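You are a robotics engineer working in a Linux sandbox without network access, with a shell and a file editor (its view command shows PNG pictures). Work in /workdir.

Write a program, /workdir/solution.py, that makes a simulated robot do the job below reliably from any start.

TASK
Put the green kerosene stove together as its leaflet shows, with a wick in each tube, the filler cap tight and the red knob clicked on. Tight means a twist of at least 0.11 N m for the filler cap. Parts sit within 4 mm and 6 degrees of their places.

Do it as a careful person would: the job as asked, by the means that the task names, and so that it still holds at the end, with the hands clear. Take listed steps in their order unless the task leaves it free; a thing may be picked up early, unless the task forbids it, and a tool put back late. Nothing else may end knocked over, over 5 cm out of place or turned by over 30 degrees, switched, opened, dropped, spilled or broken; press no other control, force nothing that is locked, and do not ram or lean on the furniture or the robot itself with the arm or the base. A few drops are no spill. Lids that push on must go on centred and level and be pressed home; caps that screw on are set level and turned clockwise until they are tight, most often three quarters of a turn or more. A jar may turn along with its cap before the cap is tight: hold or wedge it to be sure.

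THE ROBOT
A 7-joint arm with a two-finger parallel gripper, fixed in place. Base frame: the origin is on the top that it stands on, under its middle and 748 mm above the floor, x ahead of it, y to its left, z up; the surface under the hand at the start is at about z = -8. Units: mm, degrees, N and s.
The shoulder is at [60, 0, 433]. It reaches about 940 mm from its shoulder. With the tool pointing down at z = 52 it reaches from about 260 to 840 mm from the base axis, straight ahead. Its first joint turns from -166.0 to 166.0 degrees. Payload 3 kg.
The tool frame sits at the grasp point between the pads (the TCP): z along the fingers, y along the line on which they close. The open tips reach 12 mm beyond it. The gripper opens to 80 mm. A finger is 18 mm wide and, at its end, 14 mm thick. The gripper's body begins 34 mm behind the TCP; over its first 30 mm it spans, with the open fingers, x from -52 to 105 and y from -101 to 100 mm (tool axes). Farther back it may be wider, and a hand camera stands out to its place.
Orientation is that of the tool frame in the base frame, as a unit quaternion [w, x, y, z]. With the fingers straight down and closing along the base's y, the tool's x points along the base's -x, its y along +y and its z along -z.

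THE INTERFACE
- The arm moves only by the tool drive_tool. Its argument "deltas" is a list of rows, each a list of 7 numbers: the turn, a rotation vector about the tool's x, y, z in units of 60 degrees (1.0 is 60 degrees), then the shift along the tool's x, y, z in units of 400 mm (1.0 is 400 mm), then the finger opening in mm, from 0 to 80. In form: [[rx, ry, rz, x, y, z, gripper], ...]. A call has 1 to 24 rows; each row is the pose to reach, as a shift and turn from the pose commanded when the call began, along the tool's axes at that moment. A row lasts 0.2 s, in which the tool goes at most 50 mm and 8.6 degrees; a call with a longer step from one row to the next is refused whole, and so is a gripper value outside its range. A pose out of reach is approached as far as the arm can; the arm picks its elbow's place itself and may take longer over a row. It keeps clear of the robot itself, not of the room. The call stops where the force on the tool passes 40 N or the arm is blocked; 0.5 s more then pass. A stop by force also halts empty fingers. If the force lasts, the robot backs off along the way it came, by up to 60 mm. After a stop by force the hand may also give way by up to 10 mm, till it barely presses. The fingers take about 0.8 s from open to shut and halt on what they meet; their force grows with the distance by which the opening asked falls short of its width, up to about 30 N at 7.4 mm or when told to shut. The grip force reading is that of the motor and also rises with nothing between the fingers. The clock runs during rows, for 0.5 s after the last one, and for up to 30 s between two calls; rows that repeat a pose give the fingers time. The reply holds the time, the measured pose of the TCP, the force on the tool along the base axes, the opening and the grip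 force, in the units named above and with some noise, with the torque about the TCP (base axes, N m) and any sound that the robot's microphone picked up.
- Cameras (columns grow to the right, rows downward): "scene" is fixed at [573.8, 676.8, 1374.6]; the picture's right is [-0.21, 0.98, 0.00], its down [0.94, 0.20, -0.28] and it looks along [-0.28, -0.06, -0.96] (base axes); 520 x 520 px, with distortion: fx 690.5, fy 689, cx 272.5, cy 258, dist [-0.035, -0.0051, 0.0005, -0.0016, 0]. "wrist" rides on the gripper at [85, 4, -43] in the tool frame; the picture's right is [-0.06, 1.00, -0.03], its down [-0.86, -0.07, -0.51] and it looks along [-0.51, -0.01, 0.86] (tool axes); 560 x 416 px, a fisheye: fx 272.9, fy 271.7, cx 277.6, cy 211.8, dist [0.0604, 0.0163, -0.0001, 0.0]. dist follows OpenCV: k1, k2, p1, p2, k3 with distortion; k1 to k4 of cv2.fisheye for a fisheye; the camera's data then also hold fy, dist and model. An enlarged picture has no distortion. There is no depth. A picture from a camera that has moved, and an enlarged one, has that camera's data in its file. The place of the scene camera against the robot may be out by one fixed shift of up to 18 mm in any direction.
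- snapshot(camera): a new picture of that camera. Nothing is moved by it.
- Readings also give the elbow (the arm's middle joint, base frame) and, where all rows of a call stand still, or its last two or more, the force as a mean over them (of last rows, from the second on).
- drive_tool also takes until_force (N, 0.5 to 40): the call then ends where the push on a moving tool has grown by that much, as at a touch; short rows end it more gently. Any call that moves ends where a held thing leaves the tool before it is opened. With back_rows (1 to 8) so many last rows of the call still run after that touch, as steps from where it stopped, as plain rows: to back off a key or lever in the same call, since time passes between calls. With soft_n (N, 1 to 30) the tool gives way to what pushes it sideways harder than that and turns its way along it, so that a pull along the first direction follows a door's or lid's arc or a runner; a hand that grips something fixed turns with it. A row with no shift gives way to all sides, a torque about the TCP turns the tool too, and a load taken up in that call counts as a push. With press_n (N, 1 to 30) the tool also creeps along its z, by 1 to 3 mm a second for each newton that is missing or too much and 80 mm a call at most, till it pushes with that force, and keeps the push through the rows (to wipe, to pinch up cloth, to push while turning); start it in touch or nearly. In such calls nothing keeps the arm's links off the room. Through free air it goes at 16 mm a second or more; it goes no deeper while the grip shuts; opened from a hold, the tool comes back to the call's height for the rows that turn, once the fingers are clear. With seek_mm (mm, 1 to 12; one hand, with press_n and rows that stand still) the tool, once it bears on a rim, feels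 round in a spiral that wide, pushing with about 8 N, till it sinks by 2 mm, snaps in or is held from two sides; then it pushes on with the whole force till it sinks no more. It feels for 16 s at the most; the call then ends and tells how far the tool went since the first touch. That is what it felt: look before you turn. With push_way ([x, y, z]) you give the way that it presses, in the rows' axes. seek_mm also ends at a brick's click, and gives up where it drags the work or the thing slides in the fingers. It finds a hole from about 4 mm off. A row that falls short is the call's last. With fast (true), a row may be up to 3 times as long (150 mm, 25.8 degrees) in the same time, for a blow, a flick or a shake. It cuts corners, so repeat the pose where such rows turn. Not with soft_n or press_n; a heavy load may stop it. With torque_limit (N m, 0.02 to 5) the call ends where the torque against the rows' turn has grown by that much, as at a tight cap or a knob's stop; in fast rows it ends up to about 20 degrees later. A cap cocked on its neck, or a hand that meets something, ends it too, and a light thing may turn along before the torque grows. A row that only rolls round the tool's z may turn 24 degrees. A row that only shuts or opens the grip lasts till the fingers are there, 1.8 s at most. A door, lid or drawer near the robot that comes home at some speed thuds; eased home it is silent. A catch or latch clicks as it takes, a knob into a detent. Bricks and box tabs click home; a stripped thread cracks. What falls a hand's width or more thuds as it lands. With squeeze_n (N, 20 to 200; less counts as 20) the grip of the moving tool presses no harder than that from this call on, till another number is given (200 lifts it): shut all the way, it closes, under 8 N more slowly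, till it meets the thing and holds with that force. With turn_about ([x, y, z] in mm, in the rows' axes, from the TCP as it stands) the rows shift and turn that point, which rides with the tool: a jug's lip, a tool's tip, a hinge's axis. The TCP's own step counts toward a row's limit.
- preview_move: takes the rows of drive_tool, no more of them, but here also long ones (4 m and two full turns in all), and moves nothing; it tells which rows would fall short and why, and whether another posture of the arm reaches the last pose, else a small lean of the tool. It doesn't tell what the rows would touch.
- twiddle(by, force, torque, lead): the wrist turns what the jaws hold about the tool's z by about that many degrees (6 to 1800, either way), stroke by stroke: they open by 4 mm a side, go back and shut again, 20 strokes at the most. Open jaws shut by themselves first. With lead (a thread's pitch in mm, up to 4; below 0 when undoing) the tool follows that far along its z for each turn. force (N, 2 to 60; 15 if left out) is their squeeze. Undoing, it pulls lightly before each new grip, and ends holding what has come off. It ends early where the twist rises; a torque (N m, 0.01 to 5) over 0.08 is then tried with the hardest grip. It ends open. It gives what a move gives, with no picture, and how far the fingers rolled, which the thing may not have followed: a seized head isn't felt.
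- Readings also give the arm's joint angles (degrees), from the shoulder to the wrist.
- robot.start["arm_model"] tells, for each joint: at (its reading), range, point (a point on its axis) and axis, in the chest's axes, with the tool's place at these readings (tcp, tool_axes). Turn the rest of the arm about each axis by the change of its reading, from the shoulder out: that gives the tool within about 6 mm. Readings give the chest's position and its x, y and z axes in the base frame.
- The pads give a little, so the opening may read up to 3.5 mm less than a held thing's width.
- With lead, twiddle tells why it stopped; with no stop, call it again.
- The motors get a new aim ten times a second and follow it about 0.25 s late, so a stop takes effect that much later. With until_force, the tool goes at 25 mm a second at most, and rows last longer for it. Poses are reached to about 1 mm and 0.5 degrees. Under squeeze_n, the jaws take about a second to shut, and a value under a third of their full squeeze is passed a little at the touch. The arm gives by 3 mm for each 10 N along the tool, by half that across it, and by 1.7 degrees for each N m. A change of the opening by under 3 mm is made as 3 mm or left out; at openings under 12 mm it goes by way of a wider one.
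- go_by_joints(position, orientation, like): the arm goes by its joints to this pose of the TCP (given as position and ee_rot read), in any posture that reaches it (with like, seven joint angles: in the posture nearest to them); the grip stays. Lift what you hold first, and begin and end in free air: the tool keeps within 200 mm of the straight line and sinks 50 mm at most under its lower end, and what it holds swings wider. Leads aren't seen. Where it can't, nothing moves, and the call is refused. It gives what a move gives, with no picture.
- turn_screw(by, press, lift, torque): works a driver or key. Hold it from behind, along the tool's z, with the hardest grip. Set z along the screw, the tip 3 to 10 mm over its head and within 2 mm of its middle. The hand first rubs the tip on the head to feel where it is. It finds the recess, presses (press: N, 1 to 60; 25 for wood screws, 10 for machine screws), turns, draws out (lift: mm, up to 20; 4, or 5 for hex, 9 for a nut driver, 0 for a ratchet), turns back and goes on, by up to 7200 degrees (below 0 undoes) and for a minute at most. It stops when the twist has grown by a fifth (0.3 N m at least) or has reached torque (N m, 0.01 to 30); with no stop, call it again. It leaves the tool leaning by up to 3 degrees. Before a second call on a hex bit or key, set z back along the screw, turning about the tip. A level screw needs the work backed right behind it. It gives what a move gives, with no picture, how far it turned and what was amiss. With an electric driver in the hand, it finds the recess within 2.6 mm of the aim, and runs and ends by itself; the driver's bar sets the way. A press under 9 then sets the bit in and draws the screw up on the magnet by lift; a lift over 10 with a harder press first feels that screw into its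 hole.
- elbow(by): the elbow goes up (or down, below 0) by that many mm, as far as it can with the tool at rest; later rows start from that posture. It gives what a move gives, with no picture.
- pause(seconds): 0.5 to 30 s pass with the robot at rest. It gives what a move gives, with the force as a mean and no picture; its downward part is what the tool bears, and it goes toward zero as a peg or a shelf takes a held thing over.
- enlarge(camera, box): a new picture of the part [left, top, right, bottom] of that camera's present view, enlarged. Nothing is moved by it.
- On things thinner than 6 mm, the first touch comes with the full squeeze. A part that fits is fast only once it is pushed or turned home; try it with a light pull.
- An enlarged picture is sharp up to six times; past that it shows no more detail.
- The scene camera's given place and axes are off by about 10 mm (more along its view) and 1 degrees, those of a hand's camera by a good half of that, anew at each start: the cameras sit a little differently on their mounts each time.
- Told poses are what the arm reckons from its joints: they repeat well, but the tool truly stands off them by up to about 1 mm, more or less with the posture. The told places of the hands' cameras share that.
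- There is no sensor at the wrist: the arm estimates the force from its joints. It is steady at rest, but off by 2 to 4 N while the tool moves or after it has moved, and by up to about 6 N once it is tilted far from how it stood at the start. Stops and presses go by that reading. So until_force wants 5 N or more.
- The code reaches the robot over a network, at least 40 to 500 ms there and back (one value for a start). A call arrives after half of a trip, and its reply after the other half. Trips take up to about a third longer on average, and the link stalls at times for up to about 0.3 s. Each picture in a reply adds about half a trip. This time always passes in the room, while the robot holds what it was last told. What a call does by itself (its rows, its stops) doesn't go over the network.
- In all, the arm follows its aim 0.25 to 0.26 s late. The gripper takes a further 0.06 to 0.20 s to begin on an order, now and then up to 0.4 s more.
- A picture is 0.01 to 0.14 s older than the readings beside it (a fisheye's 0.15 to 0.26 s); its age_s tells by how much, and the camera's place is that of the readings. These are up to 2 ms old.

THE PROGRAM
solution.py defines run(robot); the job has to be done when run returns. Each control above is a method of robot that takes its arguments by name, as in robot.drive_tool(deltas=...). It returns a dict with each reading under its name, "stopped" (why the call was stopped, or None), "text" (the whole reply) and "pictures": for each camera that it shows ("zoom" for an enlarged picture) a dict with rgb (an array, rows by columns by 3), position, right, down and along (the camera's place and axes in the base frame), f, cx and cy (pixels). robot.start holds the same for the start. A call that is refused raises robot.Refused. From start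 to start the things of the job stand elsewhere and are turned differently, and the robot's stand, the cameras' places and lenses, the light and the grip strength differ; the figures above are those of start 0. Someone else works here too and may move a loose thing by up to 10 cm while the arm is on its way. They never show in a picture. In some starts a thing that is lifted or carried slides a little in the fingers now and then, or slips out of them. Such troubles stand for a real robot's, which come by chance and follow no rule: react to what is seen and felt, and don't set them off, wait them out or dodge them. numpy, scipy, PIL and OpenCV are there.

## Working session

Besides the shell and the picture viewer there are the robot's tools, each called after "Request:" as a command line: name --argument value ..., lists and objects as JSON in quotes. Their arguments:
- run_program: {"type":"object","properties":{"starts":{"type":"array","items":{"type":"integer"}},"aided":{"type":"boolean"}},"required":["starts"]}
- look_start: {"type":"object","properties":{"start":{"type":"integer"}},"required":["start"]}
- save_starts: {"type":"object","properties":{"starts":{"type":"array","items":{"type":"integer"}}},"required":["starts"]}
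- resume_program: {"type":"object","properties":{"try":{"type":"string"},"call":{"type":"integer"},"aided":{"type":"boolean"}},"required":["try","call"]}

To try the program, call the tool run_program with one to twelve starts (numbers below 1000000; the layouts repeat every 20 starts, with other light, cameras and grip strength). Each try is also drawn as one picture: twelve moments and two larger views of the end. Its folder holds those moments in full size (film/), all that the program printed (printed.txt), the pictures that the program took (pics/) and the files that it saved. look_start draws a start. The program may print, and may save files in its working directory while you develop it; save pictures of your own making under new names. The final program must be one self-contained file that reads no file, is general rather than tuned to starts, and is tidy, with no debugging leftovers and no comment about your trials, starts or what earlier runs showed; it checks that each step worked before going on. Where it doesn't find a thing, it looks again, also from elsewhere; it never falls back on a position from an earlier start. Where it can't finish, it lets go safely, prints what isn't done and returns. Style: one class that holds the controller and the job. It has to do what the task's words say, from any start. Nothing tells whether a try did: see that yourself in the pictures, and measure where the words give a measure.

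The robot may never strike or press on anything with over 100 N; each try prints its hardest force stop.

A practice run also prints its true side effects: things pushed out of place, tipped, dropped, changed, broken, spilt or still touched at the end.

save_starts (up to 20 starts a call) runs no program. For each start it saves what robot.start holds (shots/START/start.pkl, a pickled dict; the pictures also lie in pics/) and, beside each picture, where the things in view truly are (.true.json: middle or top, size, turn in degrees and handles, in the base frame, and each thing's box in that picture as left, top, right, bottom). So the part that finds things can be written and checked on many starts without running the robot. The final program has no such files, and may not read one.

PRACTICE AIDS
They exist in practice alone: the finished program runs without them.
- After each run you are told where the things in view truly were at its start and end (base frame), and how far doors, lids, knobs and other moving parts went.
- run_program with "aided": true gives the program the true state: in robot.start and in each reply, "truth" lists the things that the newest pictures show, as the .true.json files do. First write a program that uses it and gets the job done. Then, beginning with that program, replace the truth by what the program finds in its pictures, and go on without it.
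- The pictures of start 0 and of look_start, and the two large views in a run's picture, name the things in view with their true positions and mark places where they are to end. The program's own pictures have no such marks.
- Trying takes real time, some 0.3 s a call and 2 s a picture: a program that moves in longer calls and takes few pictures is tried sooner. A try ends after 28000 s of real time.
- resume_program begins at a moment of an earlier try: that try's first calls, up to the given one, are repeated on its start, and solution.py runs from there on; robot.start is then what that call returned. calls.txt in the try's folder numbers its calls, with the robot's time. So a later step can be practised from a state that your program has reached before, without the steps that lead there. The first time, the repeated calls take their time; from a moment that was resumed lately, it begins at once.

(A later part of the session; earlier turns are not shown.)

```bash
cd /workdir && cat src/2_vision.py
```

```text
# ---------------------------------------------------------------- pictures

def camera_pose(picture):
    pose = frame(picture["position"])
    axes = np.array([picture["right"], picture["down"], picture["along"]]).T
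    pose[:3, :3] = Rotation.from_matrix(axes).as_matrix()
    return pose


def make_view(picture, fix):
    """A picture with its camera's pose, put right by the mount's error."""
    told = camera_pose(picture)
    image = cv2.GaussianBlur(picture["rgb"].astype(np.float32), (0, 0), 0.8)
    return SimpleNamespace(lens=picture, image=image, told=told, pose=told @ fix, screens=[],
                           clear=np.ones(image.shape[:2], np.float32))


def project(view, points):
    lens = view.lens
    local = (np.asarray(points, float) - view.pose[:3, 3]) @ view.pose[:3, :3]
    if lens.get("model") == "fisheye":
        off = np.maximum(norm(local[..., :2], axis=-1, keepdims=True), 1e-9)
        angle = np.arctan2(off, local[..., 2:])
        flat = local[..., :2] / off * angle * np.polyval(np.r_[lens["dist"][::-1], 1], angle ** 2)
    else:
        flat = local[..., :2] / np.maximum(local[..., 2:], 1e-3)
    return flat * [lens["f"], lens.get("fy", lens["f"])] + [lens["cx"], lens["cy"]]


def blank_hand(view, tool, opening):
    """Marks the parts of the view that the hand covers or the fisheye leaves dark."""
    corners = np.array(list(product(np.linspace(-1, 1, 3), repeat=3)))
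    body = [((0, y, -42), (24, 10, 10)) for y in range(-90, 91, 20)]
    for middle, half in finger_boxes(opening) + body:
        pixels = np.clip(project(view, carry(tool, middle + corners * half)), -9999, 9999)
        cv2.fillConvexPoly(view.clear, cv2.convexHull(np.int32(pixels.round())), 0)
    if view.lens.get("model") == "fisheye":
        middle = int(view.lens["cx"]), int(view.lens["cy"])
        view.clear *= cv2.circle(np.zeros_like(view.clear), middle, int(1.05 * view.lens["f"]), 1, -1)


def sample(image, pixels):
    """The image's values at an array of pixels; zero outside the image."""
    grid = np.clip(pixels, -9, 9999).reshape(-1, pixels.shape[-2], 2).astype(np.float32)
    return cv2.remap(image, grid, None, cv2.INTER_LINEAR).reshape(pixels.shape[:-1] + image.shape[2:])


def slopes(image):
    """The colour gradient's structure tensor (xx, xy, yy) at each pixel."""
    gx, gy = cv2.Sobel(image, -1, 1, 0) / 8, cv2.Sobel(image, -1, 0, 1) / 8
    return np.dstack([(gx * gx).sum(2), (gx * gy).sum(2), (gy * gy).sum(2)])


def edginess(tensor, nx, ny):
    """From 0 to 1: how clearly the colour changes along this normal and not across it."""
    xx, xy, yy = tensor[..., 0], tensor[..., 1], tensor[..., 2]
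    along = np.maximum(xx * (nx * nx) + xy * (2 * nx * ny) + yy * (ny * ny), 0)
    excess = np.maximum(np.sqrt(along) - 1.5 * np.sqrt(np.maximum(xx + yy - along, 0)), 0)
    return excess / (excess + 2)


def colour_at(view, pose, radius):
    """The median colour of a disc about the pose's origin."""
    disc = [np.r_[polar(radius * np.sqrt(k / 40), 137.5 * k), 0] for k in range(40)]
    return np.median(sample(view.image, project(view, carry(pose, disc))), axis=0) + 1


# ---------------------------------------------------------------- outlines

def model_of(shape, scale, fitted=()):
    """A shape at its size; the parts fitted to it, as (kind, seat), only hide its edges."""
    covers = [drum(d.radius, d.low + seat[2], d.high + seat[2], "", d.at + seat[:2], d.bore)
              for kind, seat in fitted for d in SHAPES[kind]]
    bare = [d for d in SHAPES[shape] if not any(norm(c.at - d.at) < 1 and not c.bore and c.radius > d.radius
                                                and c.low < d.high < c.high for c in covers)]
    return SimpleNamespace(shape=shape, drums=bare + covers, lines=BARS if shape == "stand" else [], scale=scale)


def circle(at, radius, height, count):
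    return np.c_[at + polar(radius, np.arange(count) * 360 / count).T, np.full(count, height)]


def hull_of(model, pose):
    """Points on the model's rims and bars."""
    points = [circle(d.at, radius, height, int(radius) + 6) for d in model.drums
              for radius in {d.radius, d.bore or d.radius} for height in (d.low, d.high)]
    return carry(pose, model.scale * np.vstack(points + [np.linspace(*line, 8) for line in model.lines]))


def hidden(view, points, model, pose):
    """Which points lie behind the model; a point inside one of its cylinders isn't hidden by that one."""
    points = carry(inv(pose), points) / model.scale
    ray = carry(inv(pose), view.pose[:3, 3]) / model.scale - points
    flat = np.maximum((ray[:, :2] ** 2).sum(1), 1e-9)
    rise = np.where(np.abs(ray[:, 2]) < 1e-6, 1e-6, ray[:, 2])
    out = np.zeros(len(points), bool)
    for d in model.drums:
        off = points[:, :2] - d.at
        middle = -(off * ray[:, :2]).sum(1) / flat
        outer, inner = [np.sqrt(np.maximum(middle ** 2 - ((off ** 2).sum(1) - radius ** 2) / flat, 0))
                        for radius in (d.radius - 0.05, d.bore * 1.002)]
        levels = np.sort([(d.low - points[:, 2]) / rise, (d.high - points[:, 2]) / rise], axis=0)
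        for near, far in [(-outer, -inner), (inner, outer)] if d.bore else [(-outer, outer)]:
            enter, leave = np.maximum(middle + near, levels[0]), np.minimum(middle + far, levels[1])
            out |= (leave > enter + 1e-6) & (enter > -1e-6)
    return out


def outline(model, pose, view):
    """The model's edges that the view can see, as points and tangents in the model's frame."""
    eye = carry(inv(pose), view.pose[:3, 3]) / model.scale
    points, tangents, lines = [], [], list(model.lines)
    for d in model.drums:
        count = int(np.clip(2.5 * d.radius, 24, 96))
        for edge, (radius, height) in zip("tfTF", product((d.radius, d.bore), (d.high, d.low))):
            if edge in d.edges:
                points.append(circle(d.at, radius, height, count))
                tangents.append(carry(spin(90), circle(0, 1, 0, count)))
        away = norm(eye[:2] - d.at)
        if "s" in d.edges and away > 1.3 * d.radius:
            for side in (-1, 1):
                at = d.at + polar(d.radius, bearing(eye[:2] - d.at) + side * np.degrees(np.arccos(d.radius / away)))
                lines.append((np.r_[at, d.low], np.r_[at, d.high]))
    for start, end in lines:
        count = int(np.clip(norm(np.cross(end - start, unit(eye - start))) / 1.5, 2, 24))
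        points.append(start + np.outer((np.arange(count) + 0.5) / count, end - start))
        tangents.append(np.tile(unit(end - start), (count, 1)))
    points, tangents = model.scale * np.vstack(points), np.vstack(tangents)
    placed = carry(pose, points)
    seen = sample(view.clear, project(view, placed)) > 0.99
    for screen in view.screens + [(model, pose)]:
        seen &= ~hidden(view, placed, *screen)
    return points[seen], tangents[seen]


def normals(view, points, tangents):
    pixels = project(view, points)
    along = unit(project(view, points + 0.05 * tangents) - pixels)
    return pixels, np.stack([along[..., 1], -along[..., 0]], axis=-1)


def match(view, model, pose, trials, blur=0.0):
    """How well the outline, as seen at this pose, lies on edges at each of the trial poses."""
    points, tangents = outline(model, pose, view)
    if len(points) < 12:
        return np.zeros(len(trials))
    tensor = slopes(cv2.GaussianBlur(view.image, (0, 0), blur) * np.sqrt(1 + blur) if blur else view.image)
    scores = []
    for batch in np.array_split(np.array(trials), len(trials) // 1000 + 1):
        turns = batch[:, :3, :3].transpose(0, 2, 1)
        pixels, normal = normals(view, points @ turns + batch[:, None, :3, 3], tangents @ turns)
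        scores.append(edginess(sample(tensor, pixels), normal[..., 0], normal[..., 1]).mean(1))
    return np.concatenate(scores)


def find_edges(view, model, pose, reach):
    """Pairs each point of the outline with the nearest clear edge within reach (pixels)."""
    points, tangents = outline(model, pose, view)
    if not len(points):
        return SimpleNamespace(points=points, pixels=np.zeros((0, 2)), normal=np.zeros((0, 2)), weight=np.zeros(0))
    pixels, normal = normals(view, carry(pose, points), tangents @ pose[:3, :3].T)
    steps = np.arange(-reach - 1, reach + 1.1, 0.5)
    across = pixels[:, None] + normal[:, None] * steps[:, None]
    along = (normal[:, ::-1] * [-1, 1])[:, None]
    profile = sum(sample(view.image, across + k * along) for k in (-1.5, 0, 1.5)) / 3
    slope = norm(profile[:, 2:] - profile[:, :-2], axis=2)
    before, here, after, steps = slope[:, :-2], slope[:, 1:-1], slope[:, 2:], steps[2:-2]
    merit = ((here >= before) & (here > after)) * here / (here + 6) * np.exp(-(steps / reach) ** 2)
    best = np.arange(len(points)), merit.argmax(1)
    bend = np.minimum(before[best] - 2 * here[best] + after[best], -1e-6)
    shift = steps[best[1]] + np.clip(0.25 * (before[best] - after[best]) / bend, -0.5, 0.5)
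    weight = (merit[best] > 0) * np.clip((here[best] - 1) / 4, 0, 1)
    return SimpleNamespace(points=points, pixels=pixels + normal * shift[:, None], normal=normal, weight=weight)


def misses(view, pose, edges):
    return ((project(view, carry(pose, edges.points)) - edges.pixels) * edges.normal).sum(1)


def soft_misses(view, pose, edges):
    miss = misses(view, pose, edges)
    return edges.weight * np.sign(miss) * np.sqrt(np.log1p((miss / 0.7) ** 2))


def support(view, model, pose, within=1.2):
    """The share of the visible outline that lies on an edge."""
    edges = find_edges(view, model, pose, 2.5 * within)
    if len(edges.points) < 12:
        return 0.0
    return float(np.mean((np.abs(misses(view, pose, edges)) < within) * np.minimum(3 * edges.weight, 1)))


def refine(views, model, pose, give, pivot=None, reaches=(4, 2.5, 2)):
    """Fits the pose to the edges; give is how far it may shift along and turn about the pivot's axes."""
    pivot = pose if pivot is None else pivot
    change = np.zeros(6)

    def moved(x):
        return pivot @ frame((x * give)[:3], (x * give)[3:]) @ inv(pivot) @ pose

    for reach in reaches:
        found = [(view, find_edges(view, model, moved(change), reach)) for view in views]
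        change = least_squares(lambda x: np.concatenate([soft_misses(v, moved(x), e) for v, e in found] + [x]),
                               change, max_nfev=15).x
    return moved(change)


# ---------------------------------------------------------------- searching

def ground_grid(low, high, step):
    return np.dstack(np.meshgrid(np.arange(low[0], high[0], step), np.arange(low[1], high[1], step)))


def shifted(image, by):
    return cv2.warpAffine(image, np.array([[1, 0, -by[0]], [0, 1, -by[1]]], float), image.shape[1::-1])


def rim_map(views, grid, rims):
    """For each place of the grid, how well the views show level circles (radius, height) about it."""
    step = grid[0, 1, 0] - grid[0, 0, 0]
    total, count = np.zeros((2,) + grid.shape[:2], np.float32)
    for view in views:
        for radius, height in rims:
            level = np.dstack([grid, np.full(grid.shape[:2], height)])
            rows, cols = np.nonzero(sample(view.clear, project(view, level[::8, ::8])))
            if not len(rows):
                continue
            part = np.s_[max(8 * rows.min() - 8, 0):8 * rows.max() + 9, max(8 * cols.min() - 8, 0):8 * cols.max() + 9]
            pixels = project(view, level[part])
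            coarse = step * view.lens["f"] / abs(view.pose[2, 3] - height)
            image = cv2.GaussianBlur(view.image, (0, 0), 0.5 * coarse) if coarse > 1.5 else view.image
            seen = cv2.erode(np.float32(sample(view.clear, pixels) > 0.99), np.ones((3, 3)))
            tensor = slopes(sample(image, pixels)) * seen[..., None]
            for angle in np.arange(16) * 180 / 16:
                nx, ny = polar(1, angle).tolist()
                edge = edginess(tensor, nx, ny)
                for side in (-1, 1):
                    total[part] += shifted(edge, polar(side * radius / step, angle))
                    count[part] += shifted(seen, polar(side * radius / step, angle))
    return total / np.maximum(count, 32 * len(rims) * min(len(views), 1.5))


def peaks(score, grid, spacing, most):
    """The best places of a map, as (score, place), no two of them close together."""
    score, found = score.copy(), []
    for _ in range(most):
        best = np.unravel_index(score.argmax(), score.shape)
        found.append((float(score[best]), grid[best]))
        score[norm(grid - grid[best], axis=2) < spacing] = 0
    return found


def best_pattern(score, grid, patterns):
    """Which pattern of offsets gathers the most from the map, and where: (score, index, place)."""
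    step, found = grid[0, 1, 0] - grid[0, 0, 0], []
    for index, offsets in enumerate(patterns):
        total = sum(shifted(score, offset / step) for offset in offsets) / len(offsets)
        found.append((float(total.max()), index, grid[np.unravel_index(total.argmax(), total.shape)]))
    return max(found, key=lambda f: f[0])


def has_colour(view, model, pose):
    """Whether what stands at this pose has the colour that tells the part from others of its size."""
    if model.shape not in ("cap", "knob", "spreader", "tank"):
        return True
    radius, height = model.scale * np.array(RIMS[model.shape][0])
    red, green, blue = np.log(colour_at(view, pose @ frame((0, 0, height)), 0.85 * radius))
    if model.shape == "cap":
        return 2 * green - red - blue > 0.05
    if model.shape == "knob":
        return red - green > 0.3 and 2 * green - red - blue < -0.05
    return red - blue < 0.4 if model.shape == "spreader" else green - red > 0.05


def stand_up(view, model, foot):
    """The best upright pose of a model with its foot near this place, and how well the view bears it out."""
    pose = frame(foot)
    turns = {"tank": 360, "stand": 120}.get(model.shape, 0)
    if turns:
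        pose = refine([view], model, pose, (2, 2, 0, 0, 0, 0), reaches=(5, 3))
        sectors = [[pose @ spin(start + a) for a in range(15)] for start in range(0, turns, 15)]
        pose = pose @ spin(np.argmax([match(view, model, trials[7], trials, 1) for trials in sectors]))
    pose = refine([view], model, pose, (2, 2, 0, 0, 0, 2 * bool(turns)))
    return pose, support(view, model, pose)


def rims_of(model, level):
    return [(radius * model.scale, level + height * model.scale) for radius, height in RIMS[model.shape]]


def spot(view, model, near, span, most=3):
    """The upright things of this shape that a view shows around a place, as (pose, support), best first."""
    rims = rims_of(model, near[2])
    grid = ground_grid(near[:2] - span - rims[0][0], near[:2] + span + rims[0][0], 0.8)
    found = [stand_up(view, model, np.r_[place, near[2]])
             for _, place in peaks(rim_map([view], grid, rims), grid, 10, most)]
    return sorted([f for f in found if has_colour(view, model, f[0])], key=lambda f: -f[1])


def relief(views, grid, table):
    """Points over the table where the views agree on some texture."""
    step, level = grid[0, 1, 0] - grid[0, 0, 0], np.dstack([grid, np.full(grid.shape[:2], table)])
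    layers = []
    for view in views:
        pixels = project(view, level)
        flat = np.log(sample(view.image, pixels) + 15)
        seen = cv2.erode(np.float32(sample(view.clear, pixels) > 0.99), np.ones((13, 13)))
        layers.append(np.dstack([(flat - cv2.GaussianBlur(flat, (0, 0), 3)) * seen[..., None], seen]))
    heights, scores = np.arange(0, 280, 5.0), []
    for height in heights:
        total = squares = 0
        for view, layer in zip(views, layers):
            shrink = 1 - height / (view.pose[2, 3] - table)
            warp = np.c_[shrink * np.eye(2), (1 - shrink) * (view.pose[:2, 3] - grid[0, 0]) / step]
            layer = cv2.warpAffine(layer, warp, grid.shape[1::-1])
            total, squares = total + layer, squares + layer ** 2
        power, count = squares[..., :3].sum(2), np.maximum(total[..., 3], 3)
        shared = ((total[..., :3] ** 2).sum(2) - power) / (count - 1)
        scores.append(cv2.blur(shared, (5, 5)) / (cv2.blur(power, (5, 5)) + 0.003 * count))
    scores = np.array(scores)
    top = ((scores > np.maximum(0.5, 0.93 * scores.max(0))) * heights[:, None, None]).max(0)
    return np.dstack([grid, table + top])[::2, ::2][top[::2, ::2] > 12]


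# ---------------------------------------------------------------- the camera's mount

def spot_bare_tank(view, near):
    """The tank's pose and size as one view suggests them, and how well that fits."""
    grid = ground_grid(near - 100, near + 100, 0.7)
    tubes = cv2.GaussianBlur(rim_map([view], grid, [(7.6, 108), (5.9, 107)]), (0, 0), 0.8)
    trials = [(size, angle) for size in np.arange(0.84, 1.16, 0.02) for angle in np.arange(0, 60, 1.5)]
    _, index, place = best_pattern(tubes, grid, [size * turned(TUBES, angle) for size, angle in trials])
    size, angle = trials[index]
    model = model_of("tank", size)
    poses = [refine([view], model, frame(np.r_[place, 108 - 115.6 * size], (0, 0, angle + 60 * k)),
                    (3, 3, 5, 1, 1, 2)) for k in range(6)]
    pose = max(poses, key=lambda p: support(view, model, p))
    return pose, size, support(view, model, pose)


def solve_mount(views, sightings):
    """The camera mount's error and the tank's pose and size that agree with all views."""
    edges = [find_edges(v, model_of("tank", size), pose, 2) for v, (pose, size, _) in zip(views, sightings)]
    for found, (_, size, _) in zip(edges, sightings):
        found.points = found.points / size

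    def unpack(x):
        return frame(x[:3], x[3:6]), frame(x[6:9], (0, 0, x[9])), x[10] / 100

    def residuals(x):
        fix, pose, scale = unpack(x)
        out = [x[:6] / [6, 6, 6, 1, 1, 1], x[11:] / 0.08]
        for view, found, stray in zip(views, edges, x[11:].reshape(-1, 3)):
            view.pose = frame(stray) @ view.told @ fix
            out.append(found.weight * misses(view, pose @ np.diag([scale, scale, scale, 1]), found))
        return np.concatenate(out)

    pose, size, _ = sightings[0]
    start = np.r_[np.zeros(6), pose[:3, 3], bearing(pose[:, 0]), 100 * size, np.zeros(3 * len(views))]
    result = least_squares(residuals, least_squares(residuals, start).x, loss="soft_l1", f_scale=0.5)
    return unpack(result.x) + (float(np.abs(result.x[11:]).max()),)
```

```bash
cd /workdir && sed -n 1,330p src/3_job.py
```

```text
# ---------------------------------------------------------------- the controller and the job

class StoveJob:
    """Drives the arm and assembles the stove. A step that goes wrong raises RuntimeError and is tried again."""

    def __init__(self, robot):
        self.robot = robot
        self.reply = self.tool = self.aim = None
        self.note(robot.start)
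        self.opening = 80.0
        self.lens = robot.snapshot(camera="wrist")["pictures"]["wrist"]
        self.mount = inv(self.tool) @ camera_pose(self.lens)
        self.fix = np.eye(4)
        self.scale = 1.0
        self.table = 0.0
        self.tank = None
        self.fitted = []
        self.loose = []
        self.load = None
        self.clutter = np.zeros((0, 3))

    # ------------------------------------------------------------ moving

    def note(self, reply):
        self.reply = reply
        self.tool = frame(reply["position"])
        self.tool[:3, :3] = Rotation.from_quat(np.roll(reply["ee_rot"], -1)).as_matrix()
        self.aim = self.tool

    def drive(self, poses, **options):
        """One call through these poses. Rows count from the commanded pose, which self.aim keeps track of."""
        changes = [inv(self.aim) @ pose for pose in poses]
        rows = [np.r_[turn_of(change) / 60, change[:3, 3] / 400, self.opening].tolist() for change in changes]
        self.note(self.robot.drive_tool(deltas=rows, **options))
        miss = inv(poses[-1]) @ self.tool
        if not self.reply["stopped"] and "press_n" not in options and norm(miss[:3, 3]) < 8 and norm(turn_of(miss)) < 3:
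            self.aim = poses[-1] @ frame(0.35 * miss[:3, 3], 0.35 * turn_of(miss))
        if self.load and self.reply["finger_gap"] < 0.4 * self.load.gap:
            self.load = None
            raise RuntimeError("it slipped out of the fingers")

    def move(self, goal, step=40, **options):
        """Goes straight to the goal and tells whether nothing stopped it."""
        for _ in range(6):
            poses = straight_path(self.aim, goal, step) + [goal]
            self.drive(poses[:24], **options)
            if self.reply["stopped"] or len(poses) <= 24:
                break
        return not self.reply["stopped"]

    def feel(self, goal, force=7):
        """Goes slowly to the goal, ending at a touch; tells whether it got there."""
        while not self.move(goal, 10, until_force=force):
            touched = self.tool
            if self.move(goal, 10, until_force=force):
                break
            if apart(touched, self.tool) < 1.5:
                return False
        return True

    def settle(self, goal):
        for _ in range(3):
            if apart(goal, self.tool) > 0.5:
                self.drive([goal] * 2)

    def open_to(self, opening, **options):
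        self.opening = float(opening)
        self.drive([self.aim], **options)

    def obstacles(self, without=None):
        """The tops of all that is known to stand around."""
        plate = ground_grid((-170, -170), (171, 171), 20).reshape(-1, 2)
        tops = [self.clutter, np.c_[plate, np.full(len(plate), 45)], circle(SHOULDER[:2], 110, 290, 40)]
        tops += [hull_of(part.model, part.pose) for part in self.loose if part is not without]
        return np.vstack(tops + [hull_of(self.stove(), self.tank)])

    def nearby(self, pose, without=None):
        tops = self.obstacles(without)
        points = columns(tops[norm(tops[:, :2] - pose[:2, 3], axis=1) < 280], pose[2, 3] - 25)
        return points[np.unique(np.round(points / 5), axis=0, return_index=True)[1]]

    def safe_height(self, goal):
        """How high the tool has to pass on its way to the goal."""
        if self.tank is None:
            return 300
        tops, way = self.obstacles(), goal[:2, 3] - self.tool[:2, 3]
        off = tops[:, :2] - self.tool[:2, 3]
        distance = norm(off - np.outer(np.clip(off @ way / max(way @ way, 1e-6), 0, 1), way), axis=1)
        height = tops[distance < 130, 2].max(initial=self.table + 135) + 30
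        if self.load:
            hull = hull_of(self.load.model, self.tool @ self.load.held) - self.tool[:3, 3]
            under = tops[distance < norm(hull[:, :2], axis=1).max() + 30, 2]
            height = max(height, under.max(initial=self.table + 135) + 18 - hull[:, 2].min())
        return height

    def rise(self, height):
        if self.tool[2, 3] < height - 3 and not self.move(at_least(self.aim, height), 25):
            raise RuntimeError("the hand was stopped on its way up")

    def fly(self, goal):
        """Goes to the goal, or as low over it as is safe all the way."""
        height = self.safe_height(goal)
        self.rise(height)
        if not self.move(at_least(goal, height), 25 if self.load else 35):
            raise RuntimeError("the hand was stopped on its way")

    def lower(self, goal):
        if not self.feel(goal):
            raise RuntimeError("the hand met something on its way down")

    # ------------------------------------------------------------ looking

    def stove(self):
        return model_of("tank", self.scale, self.fitted)

    def look(self, point=None, radius=95):
        """A view from the wrist, enlarged around the point where that shows more."""
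        half = np.inf
        if point is not None:
            eye = SimpleNamespace(lens=self.lens, pose=self.tool @ self.mount @ self.fix)
            half = self.lens["f"] * np.arctan(radius / norm(point - eye.pose[:3, 3]))
        if half < 165:
            middle = np.clip(project(eye, point), half, np.array(self.lens["rgb"].shape[1::-1]) - half)
            box = [int(edge) for edge in np.r_[middle - half, middle + half]]
            view = make_view(self.robot.enlarge(camera="wrist", box=box)["pictures"]["zoom"], self.fix)
        else:
            view = make_view(self.robot.snapshot(camera="wrist")["pictures"]["wrist"], self.fix)
        view.tool = view.told @ inv(self.mount)
        blank_hand(view, view.tool, self.reply["finger_gap"])
        return view

    def overview(self, around, radius):
        """A wide view from high over the work."""
        slant = np.degrees(np.arctan2(520 - radius, 540) - np.arctan2(-self.mount[0, 2], self.mount[2, 2]))
        eye = np.r_[SHOULDER[:2] + polar(radius, around), 540]
        self.rise(420)
        self.move(downward(eye, around, slant) @ frame(-self.mount[:3, 3]))
        return self.look()

    def facing(self, point, heading, distance, pitch=0.0, roll=0.0):
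        """The tool's pose from which its camera sees the point well clear of the fingers."""
        sight = distance * np.array([-np.sin(np.radians(26)), 0, np.cos(np.radians(26))])
        return downward(point, heading, pitch, roll) @ frame(-sight - self.mount[:3, 3])

    def inspect(self, model, pose, elsewhere=False):
        """A close view of what is expected at the pose, from a side where little hides it."""
        hull = hull_of(model, pose)
        middle = np.r_[pose[:2, 3], hull[:, 2].mean()]
        radius = max(95, 15 + norm(hull - middle, axis=1).max())
        screens = [(part.model, part.pose) for part in self.loose if apart(part.pose, pose) > 15]
        screens += [(self.stove(), self.tank)] * (model.shape != "tank")
        options = []
        for heading in heading_of(self.tool) + np.arange(0, 360, 20):
            tool = self.facing(middle, heading, max(2.1 * radius, (self.table + 250 - middle[2]) / 0.9))
            eye = SimpleNamespace(pose=tool @ self.mount)
            change = abs(wrap(heading - heading_of(self.tool)))
            if reachable(tool) and norm(eye.pose[:2, 3] - SHOULDER[:2]) > 250:
                covered = sum(hidden(eye, hull, *screen).mean() for screen in screens)
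                options.append((covered + (elsewhere and change < 70) + abs(wrist_turn(tool)) / 1500
                                + abs(wrist_turn(tool) - wrist_turn(self.tool)) / 1000, tool))
        if options:
            self.fly(min(options, key=lambda option: option[0])[1])
        view = self.look(middle, radius)
        view.screens = screens
        return view

    def calibrate(self):
        """Finds the tank, and by it the stove's size, the table's height and the camera mount's error."""
        start = azimuth(self.tool[:3, 3])
        for around in np.clip(start + np.array([0, 30, -30, 70, -70]), -120, 120):
            view = self.overview(around, 500)
            grid = ground_grid(view.pose[:2, 3] - 500, view.pose[:2, 3] + 500, 2.5)
            hints = [hint for size in np.arange(0.88, 1.12, 0.025)
                     for hint in peaks(rim_map([view], grid, rims_of(model_of("tank", size), -5)), grid, 100, 2)
                     if has_colour(view, model_of("tank", size), frame(np.r_[hint[1], -5]))]
            if hints and self.measure_tank(max(hints, key=lambda hint: hint[0])[1]):
                return
        raise RuntimeError("the tank was not found")

    def measure_tank(self, near):
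        views, sightings = [], []
        for turn, distance, pitch, roll in ((0, 330, -15, 0), (-80, 230, 0, 0), (0, 230, -22, -22),
                                            (0, 230, -22, 22), (95, 230, 0, 0), (0, 230, 0, 0)):
            middle = np.r_[near, 80]
            self.move(self.facing(middle, azimuth(middle) + turn, distance, pitch, roll))
            view = self.look(middle, 105)
            sighting = spot_bare_tank(view, near)
            if sighting[2] > 0.65:
                views.append(view)
                sightings.append(sighting)
                near = sightings[0][0][:2, 3]
            elif not views:
                return False
        fix, tank, scale, stray = solve_mount(views, sightings)
        if len(views) < 5 or stray > 1.5:
            return False
        self.fix, self.tank, self.scale, self.table = fix, tank, scale, tank[2, 3]
        return True

    def track_tank(self, view, give=1.5):
        """Follows the tank, which slides easily."""
        pose = refine([view], self.stove(), self.tank, (give, give, 0, 0, 0, give / 1.5), reaches=(6, 4, 2.5, 2))
        if support(view, self.stove(), pose) < 0.55:
            found = spot(view, self.stove(), self.tank[:3, 3], 120, 1)
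            if not found or found[0][1] < 0.55:
                raise RuntimeError("the tank isn't where it was")
            pose = found[0][0]
        self.tank = pose

    def wanted(self, kind):
        """How many parts of this kind are still to be found."""
        known = [k for k, _ in self.fitted] + [part.kind for part in self.loose + [self.load] if part]
        return [k for k, _ in STEPS].count(kind) - known.count(kind)

    def survey(self, wide=False):
        """Looks over the whole work place for the loose parts and for whatever else stands there."""
        turns = np.arange(-90, 80, 9) if wide else np.arange(-70, 51, 10)
        views = [self.overview(azimuth(self.tank[:3, 3]) + turn, (440, 540)[k % 2]) for k, turn in enumerate(turns)]
        grid = ground_grid(self.tank[:2, 3] - 640, self.tank[:2, 3] + 640, 2.0)
        tops = self.clutter = relief(views, grid, self.table)
        self.loose = []
        for kind in ("stand", "shield", "outer", "inner", "wick", "spreader", "knob", "cap"):
            if self.wanted(kind):
                self.find(kind, views, grid)
        for model, pose in [(part.model, part.pose) for part in self.loose] + [(self.stove(), self.tank)]:
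            tops = tops[norm(tops[:, :2] - pose[:2, 3], axis=1) > rims_of(model, 0)[0][0] + 14]
        self.clutter = tops

    def find(self, kind, views, grid):
        """Has a close look at each place where the wide views suggest a part of this kind."""
        model = model_of("stored wick" if kind == "wick" else kind, self.scale)
        level = self.table + HOLDER_FLOOR * self.scale * (kind == "wick")
        hints = []
        for score, place in peaks(rim_map(views, grid, rims_of(model, level)), grid, 15, 12):
            pose = frame(np.r_[place, level])
            nearest = sorted(views, key=lambda view: apart(view.pose, pose))[:4]
            hints.append((score + np.mean([match(view, model, pose, [pose])[0] + has_colour(view, model, pose) / 2
                                           for view in nearest]), pose))
        for _, hint in sorted(hints, key=lambda hint: -hint[0])[:3 + self.wanted(kind)]:
            for elsewhere in (False, True):
                if not self.wanted(kind) or self.taken(hint):
                    break
                view = self.inspect(model, hint, elsewhere)
                for pose, quality in spot(view, model, hint[:3, 3], *((100, 12) if kind == "wick" else (20, 2))):
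                    if quality > 0.72 and self.wanted(kind) and not self.taken(pose):
                        self.loose.append(SimpleNamespace(kind=kind, model=model, pose=pose))

    def taken(self, pose):
        return apart(pose, self.tank) < 105 * self.scale or any(apart(pose, part.pose) < 15 for part in self.loose)

    # ------------------------------------------------------------ picking up

    def plan_grip(self, part):
        """The grip on a standing part that leaves the hand the most room, as (merit, pose of the tool)."""
        hold = GRASPS[part.kind]
        middle = part.pose @ frame((0, 0, hold.tips * self.scale))
        points = self.nearby(middle, part)
        headings = bearing(part.pose[:, 0]) + np.arange(0, 360, 60 if part.kind == "stand" else 10)
        options = []
        for pitch in (0, 8, -8, 15, -15, 22, -22, 29, -29):
            for (k, heading), side in product(enumerate(headings), (-1, 1) if hold.aside else (1,)):
                if part.kind == "stand" and side != (-1, 1)[k % 2]:
                    continue
                offset = np.r_[polar(side * hold.aside * self.scale, heading + 90), polar(1, abs(pitch)) @ (12, 6)]
                tool = downward(middle[:3, 3] + offset, heading, pitch)
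                if reachable(tool):
                    room = room_for_hand(tool, hold.width * self.scale + 15, points)
                    options.append((self.merit(tool, room) - abs(pitch) / 4, tool))
        if not options:
            raise RuntimeError("it is out of reach")
        return max(options, key=lambda option: option[0])

    @staticmethod
    def merit(tool, room):
        return 2 * min(room, 4) + min(room, 16) / 2 - (wrist_turn(tool) / 90) ** 2

    def pick(self, kind):
        parts = [part for part in self.loose if part.kind == kind]
        if not parts:
            raise RuntimeError("it was not found")
        (_, grip), part = max([(self.plan_grip(part), part) for part in parts], key=lambda plan: plan[0][0])
        hold, held = GRASPS[kind], inv(grip) @ part.pose
        self.rise(self.safe_height(grip))
        self.opening = hold.width * self.scale + 15
        self.fly(raised(grip, 90))
        self.confirm(part)
        self.lower(raised(part.pose @ inv(held), 40))
        self.confirm(part)
        self.lower(part.pose @ inv(held))
        self.open_to(0)
        gap = self.reply["finger_gap"]
        if not max(0.25, hold.width * self.scale - 4) < gap < hold.width * self.scale + 2.5:
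            raise RuntimeError("the fingers did not close on it")
        self.loose = [other for other in self.loose if other is not part]
        self.load = SimpleNamespace(kind=kind, model=model_of(kind, self.scale), gap=gap,
                                    held=inv(self.tool) @ part.pose)
        self.load.held[1, 3] = held[1, 3]
        self.move(raised(self.aim, 30), 8)

    def confirm(self, part):
        """Makes sure that a part still stands where it was seen."""
        hull = hull_of(part.model, part.pose)
        view = self.look(hull.mean(0), max(95, 1.4 * rims_of(part.model, 0)[0][0]))
        view.screens = [(other.model, other.pose) for other in self.loose if other is not part]
        view.screens.append((self.stove(), self.tank))
        pose = refine([view], part.model, part.pose, (0.6, 0.6, 0, 0, 0, 0.5 * (part.kind == "stand")),
                      reaches=(6, 4, 2.5))
        if support(view, part.model, pose) < 0.5:
            raise RuntimeError("it isn't where it was")
        part.pose = pose

    # ------------------------------------------------------------ putting on

    def track_load(self, view):
        """Finds how the part sits between the fingers, where it may have slid or swung."""
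        model, pose = self.load.model, view.tool @ self.load.held
        trials = [view.tool @ frame((x, 0, z), (0, swing, 0)) @ self.load.held
                  for x, z, swing in product(range(-5, 6), range(-4, 10), range(-12, 13))]
        starts = [pose, trials[match(view, model, pose, trials, 1.5).argmax()]]
        poses = [refine([view], model, start, (1, 0.3, 1, 0.7, 1.5, 0.7), view.tool, (6, 4, 2.5, 2)) for start in starts]
        merits = [support(view, model, poses[0]) + 0.03, support(view, model, poses[1])]
        self.load.held = inv(view.tool) @ poses[np.argmax(merits)]

    def plan_turn(self, seat):
        """By how much the part is best turned on its seat, for the hand's sake."""
        points, options = self.nearby(seat), []
        for turn in range(0, 360, 120 if self.load.kind == "stand" else 10):
            tool = seat @ spin(turn) @ inv(self.load.held)
```

```bash
cd /workdir && sed -n 331,700p src/3_job.py; cat dev/tail.py; cat dev/pv.py
```

```text
            room = room_for_hand(raised(tool, ENTRIES[self.load.kind][1]), self.load.gap + 10, points)
            options.append((self.merit(tool, room) + 100 * reachable(tool)
                            - abs(wrist_turn(tool) - wrist_turn(self.tool)) / 90, turn))
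        return max(options)[1]

    def seat_pose(self, seat):
        return self.tank @ frame(self.scale * np.array(seat))

    def seated_tool(self, seat, turn):
        """Where the tool stands when what it holds is on its seat."""
        return self.seat_pose(seat) @ spin(turn) @ inv(self.load.held)

    def lowest(self, tool, kind):
        """The tool's pose, raised as far as is needed to keep the finger tips off the stove."""
        tips = carry(tool, [(-9, 0, 12), (9, 0, 12)])[:, 2].min()
        return raised(tool, max(0, self.table + GRASPS[kind].floor * self.scale - tips))

    def line_up(self, seat, give):
        view = self.look()
        self.track_load(view)
        view.screens = [(self.load.model, view.tool @ self.load.held)]
        self.track_tank(view, give)

    def place(self, kind, seat):
        clear, proud = ENTRIES[kind]
        turn = self.plan_turn(self.seat_pose(seat))
        self.fly(self.seated_tool(seat, turn))
        self.line_up(seat, 1.5)
        self.fly(self.seated_tool(seat, turn))
        self.lower(raised(self.seated_tool(seat, turn), clear * self.scale))
        self.line_up(seat, 0.3)
        goal = self.seated_tool(seat, turn)
        self.settle(raised(goal, clear * self.scale))
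        end = self.lowest(raised(goal, -1.5), kind)
        self.feel(end, 6)
        if self.tool[2, 3] > max(goal[2, 3] + proud, end[2, 3] + 2):
            raise RuntimeError("it did not go down to its seat")
        if kind == "knob":
            self.click(goal)
        opening, self.load = self.load.gap + 8, None
        self.open_to(opening)
        if kind == "cap":
            self.tighten(seat)
        self.move(raised(self.aim, 25), 8)

    def click(self, goal):
        for force in (12, 20, 29):
            self.drive([self.aim] * 8, press_n=force, push_way=(-self.aim[2, :3]).tolist())
            if "snap" in self.reply["text"] or "click" in self.reply["text"]:
                return
        raise RuntimeError("it did not click")

    def tighten(self, seat):
        neck = self.seat_pose(seat)[:3, 3]
        place = np.r_[neck[:2], self.table + 76.5 * self.scale + 12]
        heading = bearing(self.tank[:3, 3] - neck)
        turn = wrist_turn(downward(place, heading))
        tool = downward(place, heading + 45 + np.clip(turn, -110, 110) - turn)
        self.move(raised(self.aim, 30), 8)
        self.move(raised(tool, 30))
        self.lower(tool)
        self.settle(tool)
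        self.note(self.robot.twiddle(by=1080, force=20, torque=0.16, lead=2))

    def check(self, kind, seat):
        """Looks whether the part sits on its seat."""
        model = model_of(kind, self.scale)
        view = self.inspect(self.stove(), self.tank)
        self.fitted.append((kind, seat))
        self.track_tank(view)
        view.screens = [(model_of("tank", self.scale, self.fitted[:-1]), self.tank)]
        pose = refine([view], model, self.seat_pose(seat), (0.5, 0.5, 1, 1, 1, 0), reaches=(6, 4, 2.5, 2))
        if support(view, model, pose) < 0.55 or apart(pose, self.seat_pose(seat)) > 3.5 or tilt_of(pose) > 5:
            self.fitted.pop()
            raise RuntimeError("it does not sit on its seat")

    # ------------------------------------------------------------ the job

    def withdraw(self):
        if not self.load and self.opening < 1:
            self.open_to(self.reply["finger_gap"] + 10)
        self.move(raised(self.aim, 30), 8)
        self.move(at_least(self.aim, self.safe_height(self.tool)), 20)

    def fit(self, kind, seat):
        for attempt in range(4):
            try:
                if not self.load:
                    if attempt:
                        self.survey(wide=attempt > 1)
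                    self.pick(kind)
                self.place(kind, seat)
                self.check(kind, seat)
                return
            except RuntimeError as why:
                print(f"{NAMES[kind]}: {why}")
                self.withdraw()
        raise RuntimeError(f"the {NAMES[kind]} could not be put on")

    def assemble(self):
        try:
            self.calibrate()
            self.survey()
            for kind, seat in STEPS:
                self.fit(kind, seat)
            print("The stove is put together.")
        except (RuntimeError, self.robot.Refused) as why:
            print(f"Stopped: {why}. Not done:", ", ".join(NAMES[kind] for kind, _ in STEPS[len(self.fitted):]))


def run(robot):
    StoveJob(robot).assemble()


# ================================================================ development harness
import pickle, traceback, time, sys
np.set_printoptions(precision=1, suppress=True, linewidth=200)
_NM={'cap':'filler cap','knob':'wick knob','spreader':'flame spreader','stand':'pot stand','shield':'heat shield','outer':'outer flame sleeve','inner':'inner flame sleeve','wick':'stove wick','stored wick':'stove wick','tank':'stove tank'}
_L=SimpleNamespace(f=None,pics=[],job=None,n=0,t=0)
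def _log(*a):
    print(*a,file=_L.f,flush=True)
def _who(n=3):
    f=sys._getframe(2); out=[]
    while f:
        if isinstance(f.f_locals.get('self'),StoveJob) and f.f_code.co_name not in('drive','assemble','fit','look','move') and f.f_code.co_name[0] not in '<_': out.append(f.f_code.co_name)
        f=f.f_back
    return '<'.join(out[:n])
class _Proxy:
    def __init__(s,r): s.r=r; s.start=r.start; s.Refused=r.Refused
    def __getattr__(s,name):
        def call(**k):
            _L.n+=1
            r=getattr(s.r,name)(**k)
            if name in('snapshot','enlarge'):
                p=list(r['pictures'].values())[0]; p['idx']=len(_L.pics); p['truth']=r.get('truth'); j=_L.job
                q=dict(p); q['rgb']=cv2.imencode('.png',p['rgb'])[1]
                _L.pics.append(dict(pic=q,who=_who(),fits=[],call=_L.n,state=pickle.dumps({a:b for a,b in vars(j).items() if a not in('robot','lens','reply','clutter','views')}) if j else None,gap=j and j.reply['finger_gap']))
            elif 'position' in r:
                ex=[l[:330] for l in r['text'].split('\n') if not l.startswith(('time','position','ee_rot','contact_f','ft_t','finger_','joint','elbow','chest','mean f','stops so'))]
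                ex=[e[:60] if e.startswith('stopped in row') and 'force on the tool' in e else e for e in ex]
                T=frame(); T[:3,:3]=Rotation.from_quat(np.roll(r['ee_rot'],-1)).as_matrix()
                _log('%d t%.0f'%(_L.n,r['time']),_who(),name if name!='drive_tool' else '',np.array(r['position']),'h%.0f'%heading_of(T),'F',np.array(r['contact_force']),'Mz',r['ft_torque'][2],'g',r['finger_gap'],r['finger_force'],'el%.0f,%.0f'%(r['elbow'][2],np.dot(np.array(r['elbow'][:2])-SHOULDER[:2],polar(1,azimuth(np.array(r['position']))+90))),'j%.0f,%.0f,%.0f,%.0f'%tuple(np.array(r['joint angles'])[[0,1,2,6]]),*ex)
            else: _log(_L.n,name,r['text'][:400])
            return r
        return call
_support=support
def support(view,model,pose,*a,**k):
    q=_support(view,model,pose,*a,**k); i=view.lens.get('idx')
    if sys._getframe(1).f_code.co_name=='<lambda>' or i is None: return q
    _L.pics[i]['fits'].append((model,pose,q,list(view.screens)))
    top=max(d.high for d in SHAPES[model.shape]) if model.shape!='stand' else 143
    c=carry(pose,[0,0,top/2*model.scale]); T=[t for t in view.lens.get('truth') or [] if t['name']==_NM.get(model.shape)]
    e=''
    if T:
        t=min(T,key=lambda t:norm(c-t['centre'])); e='err %s tilt %s'%(c-t['centre'],t['tilt'])+(' yaw %.1f'%(wrap(3*(bearing(pose[:,0])-t['yaw']))/3) if model.shape in('tank','stand') else '')
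    x=''
    if 'track_load' in _who():
        d=inv(view.tool)@pose@inv(_L.job.load.held); x='slide %s %s'%(d[:3,3],turn_of(d))
    _log('   #%d'%i,_who(2),model.shape,'%.2f'%q,pose[:3,3],'tilt %.1f'%tilt_of(pose),'yaw %.1f'%bearing(pose[:,0]) if model.shape in('tank','stand') else '',e,x)
    return q
_print=print
def print(*a,**k):
    _print(*a,**k)
    if 'file' not in k: _log('!!',*a)
def _wrapm(name,fmt):
    f=getattr(StoveJob,name)
    def _g(self,*a,**k):
        r=f(self,*a,**k); _log('  >',name,fmt(self,r,*a)); return r
    setattr(StoveJob,name,_g)
_wrapm('plan_grip',lambda j,r,p,*a:'%s merit %.1f turn %.0f tilt %.0f'%(p.kind,r[0],wrist_turn(r[1]),180-tilt_of(r[1])))
_wrapm('measure_tank',lambda j,r,*a:'%s s %.3f table %.1f'%(r,j.scale,j.table))
def run(robot):
    _L.f=open('dev.txt','w'); t0=time.time()
    try:
        _L.job=StoveJob(_Proxy(robot))
        _main(_L.job)
    except Exception:
        print(traceback.format_exc()[-700:])
    finally:
        pickle.dump(dict(pics=_L.pics,clutter=_L.job.clutter,lens=_L.job.lens),open('log.pkl','wb'))
        _log('real',time.time()-t0,'cpu',time.process_time())
def _main(j): j.assemble()
# pv.py RUN cols idx... : logged pictures with the fitted outlines (env S, O, RAW=1, ALL=1, C=crop half size about the fit)
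from off import *
def rundir(run): return run if os.path.exists(run) else sorted(glob.glob(f'runs/{run}*'))[-1]
def getview(l):
    p=dict(l['pic']); p['rgb']=cv2.imdecode(p['rgb'],1); st=SimpleNamespace(**pickle.loads(l['state'])) if l['state'] else None
    v=make_view(p,st.fix if st else np.eye(4))
    if st: v.tool=v.told@inv(st.mount); blank_hand(v,v.tool,l['gap'])
    return v,st
if __name__=='__main__':
    ims=[]; L=None
    for a in [sys.argv[1]+':']+sys.argv[3:]:
        if a.endswith(':'): L=load(rundir(a[:-1]))['pics']; continue
        i=int(a); l=L[i]; v,st=getview(l); k=float(os.environ.get('K',1))
        im=cv2.resize(v.lens['rgb'][...,::-1],None,fx=k,fy=k,interpolation=cv2.INTER_CUBIC)
        best={}
        for n,f in enumerate(l['fits']):
            key=n if os.environ.get('ALL') else f[0].shape
            if key not in best or f[2]>best[key][2]: best[key]=f
        for (m,p,q,sc),col in zip(best.values(),[(255,255,0),(255,0,255),(0,255,255)]*20):
            v.screens=sc; pts=outline(m,p,v)[0]
            if not os.environ.get('RAW') and len(pts):
                for u in project(v,carry(p,pts)): cv2.circle(im,tuple(np.round(((u+.5)*k-.5)*16).astype(int).tolist()),12,col,-1,cv2.LINE_AA,4)
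        if os.environ.get('C') and best:
            m,p=list(best.values())[0][:2]; h=int(int(os.environ['C'])*k); u=project(v,hull_of(m,p)).mean(0)*k
            im=cv2.getRectSubPix(im,(2*h,2*h),(float(round(u[0]))+.5,float(round(u[1]))+.5))
        cv2.putText(im,'%d %s %s'%(i,l['who'][:14],' '.join('%.2f'%f[2] for f in best.values())),(4,16),0,0.55,(0,255,255),2); ims.append(im)
    mont(ims,int(sys.argv[2]),os.environ.get('O','v/a.png'),float(os.environ.get('S',1)))
```

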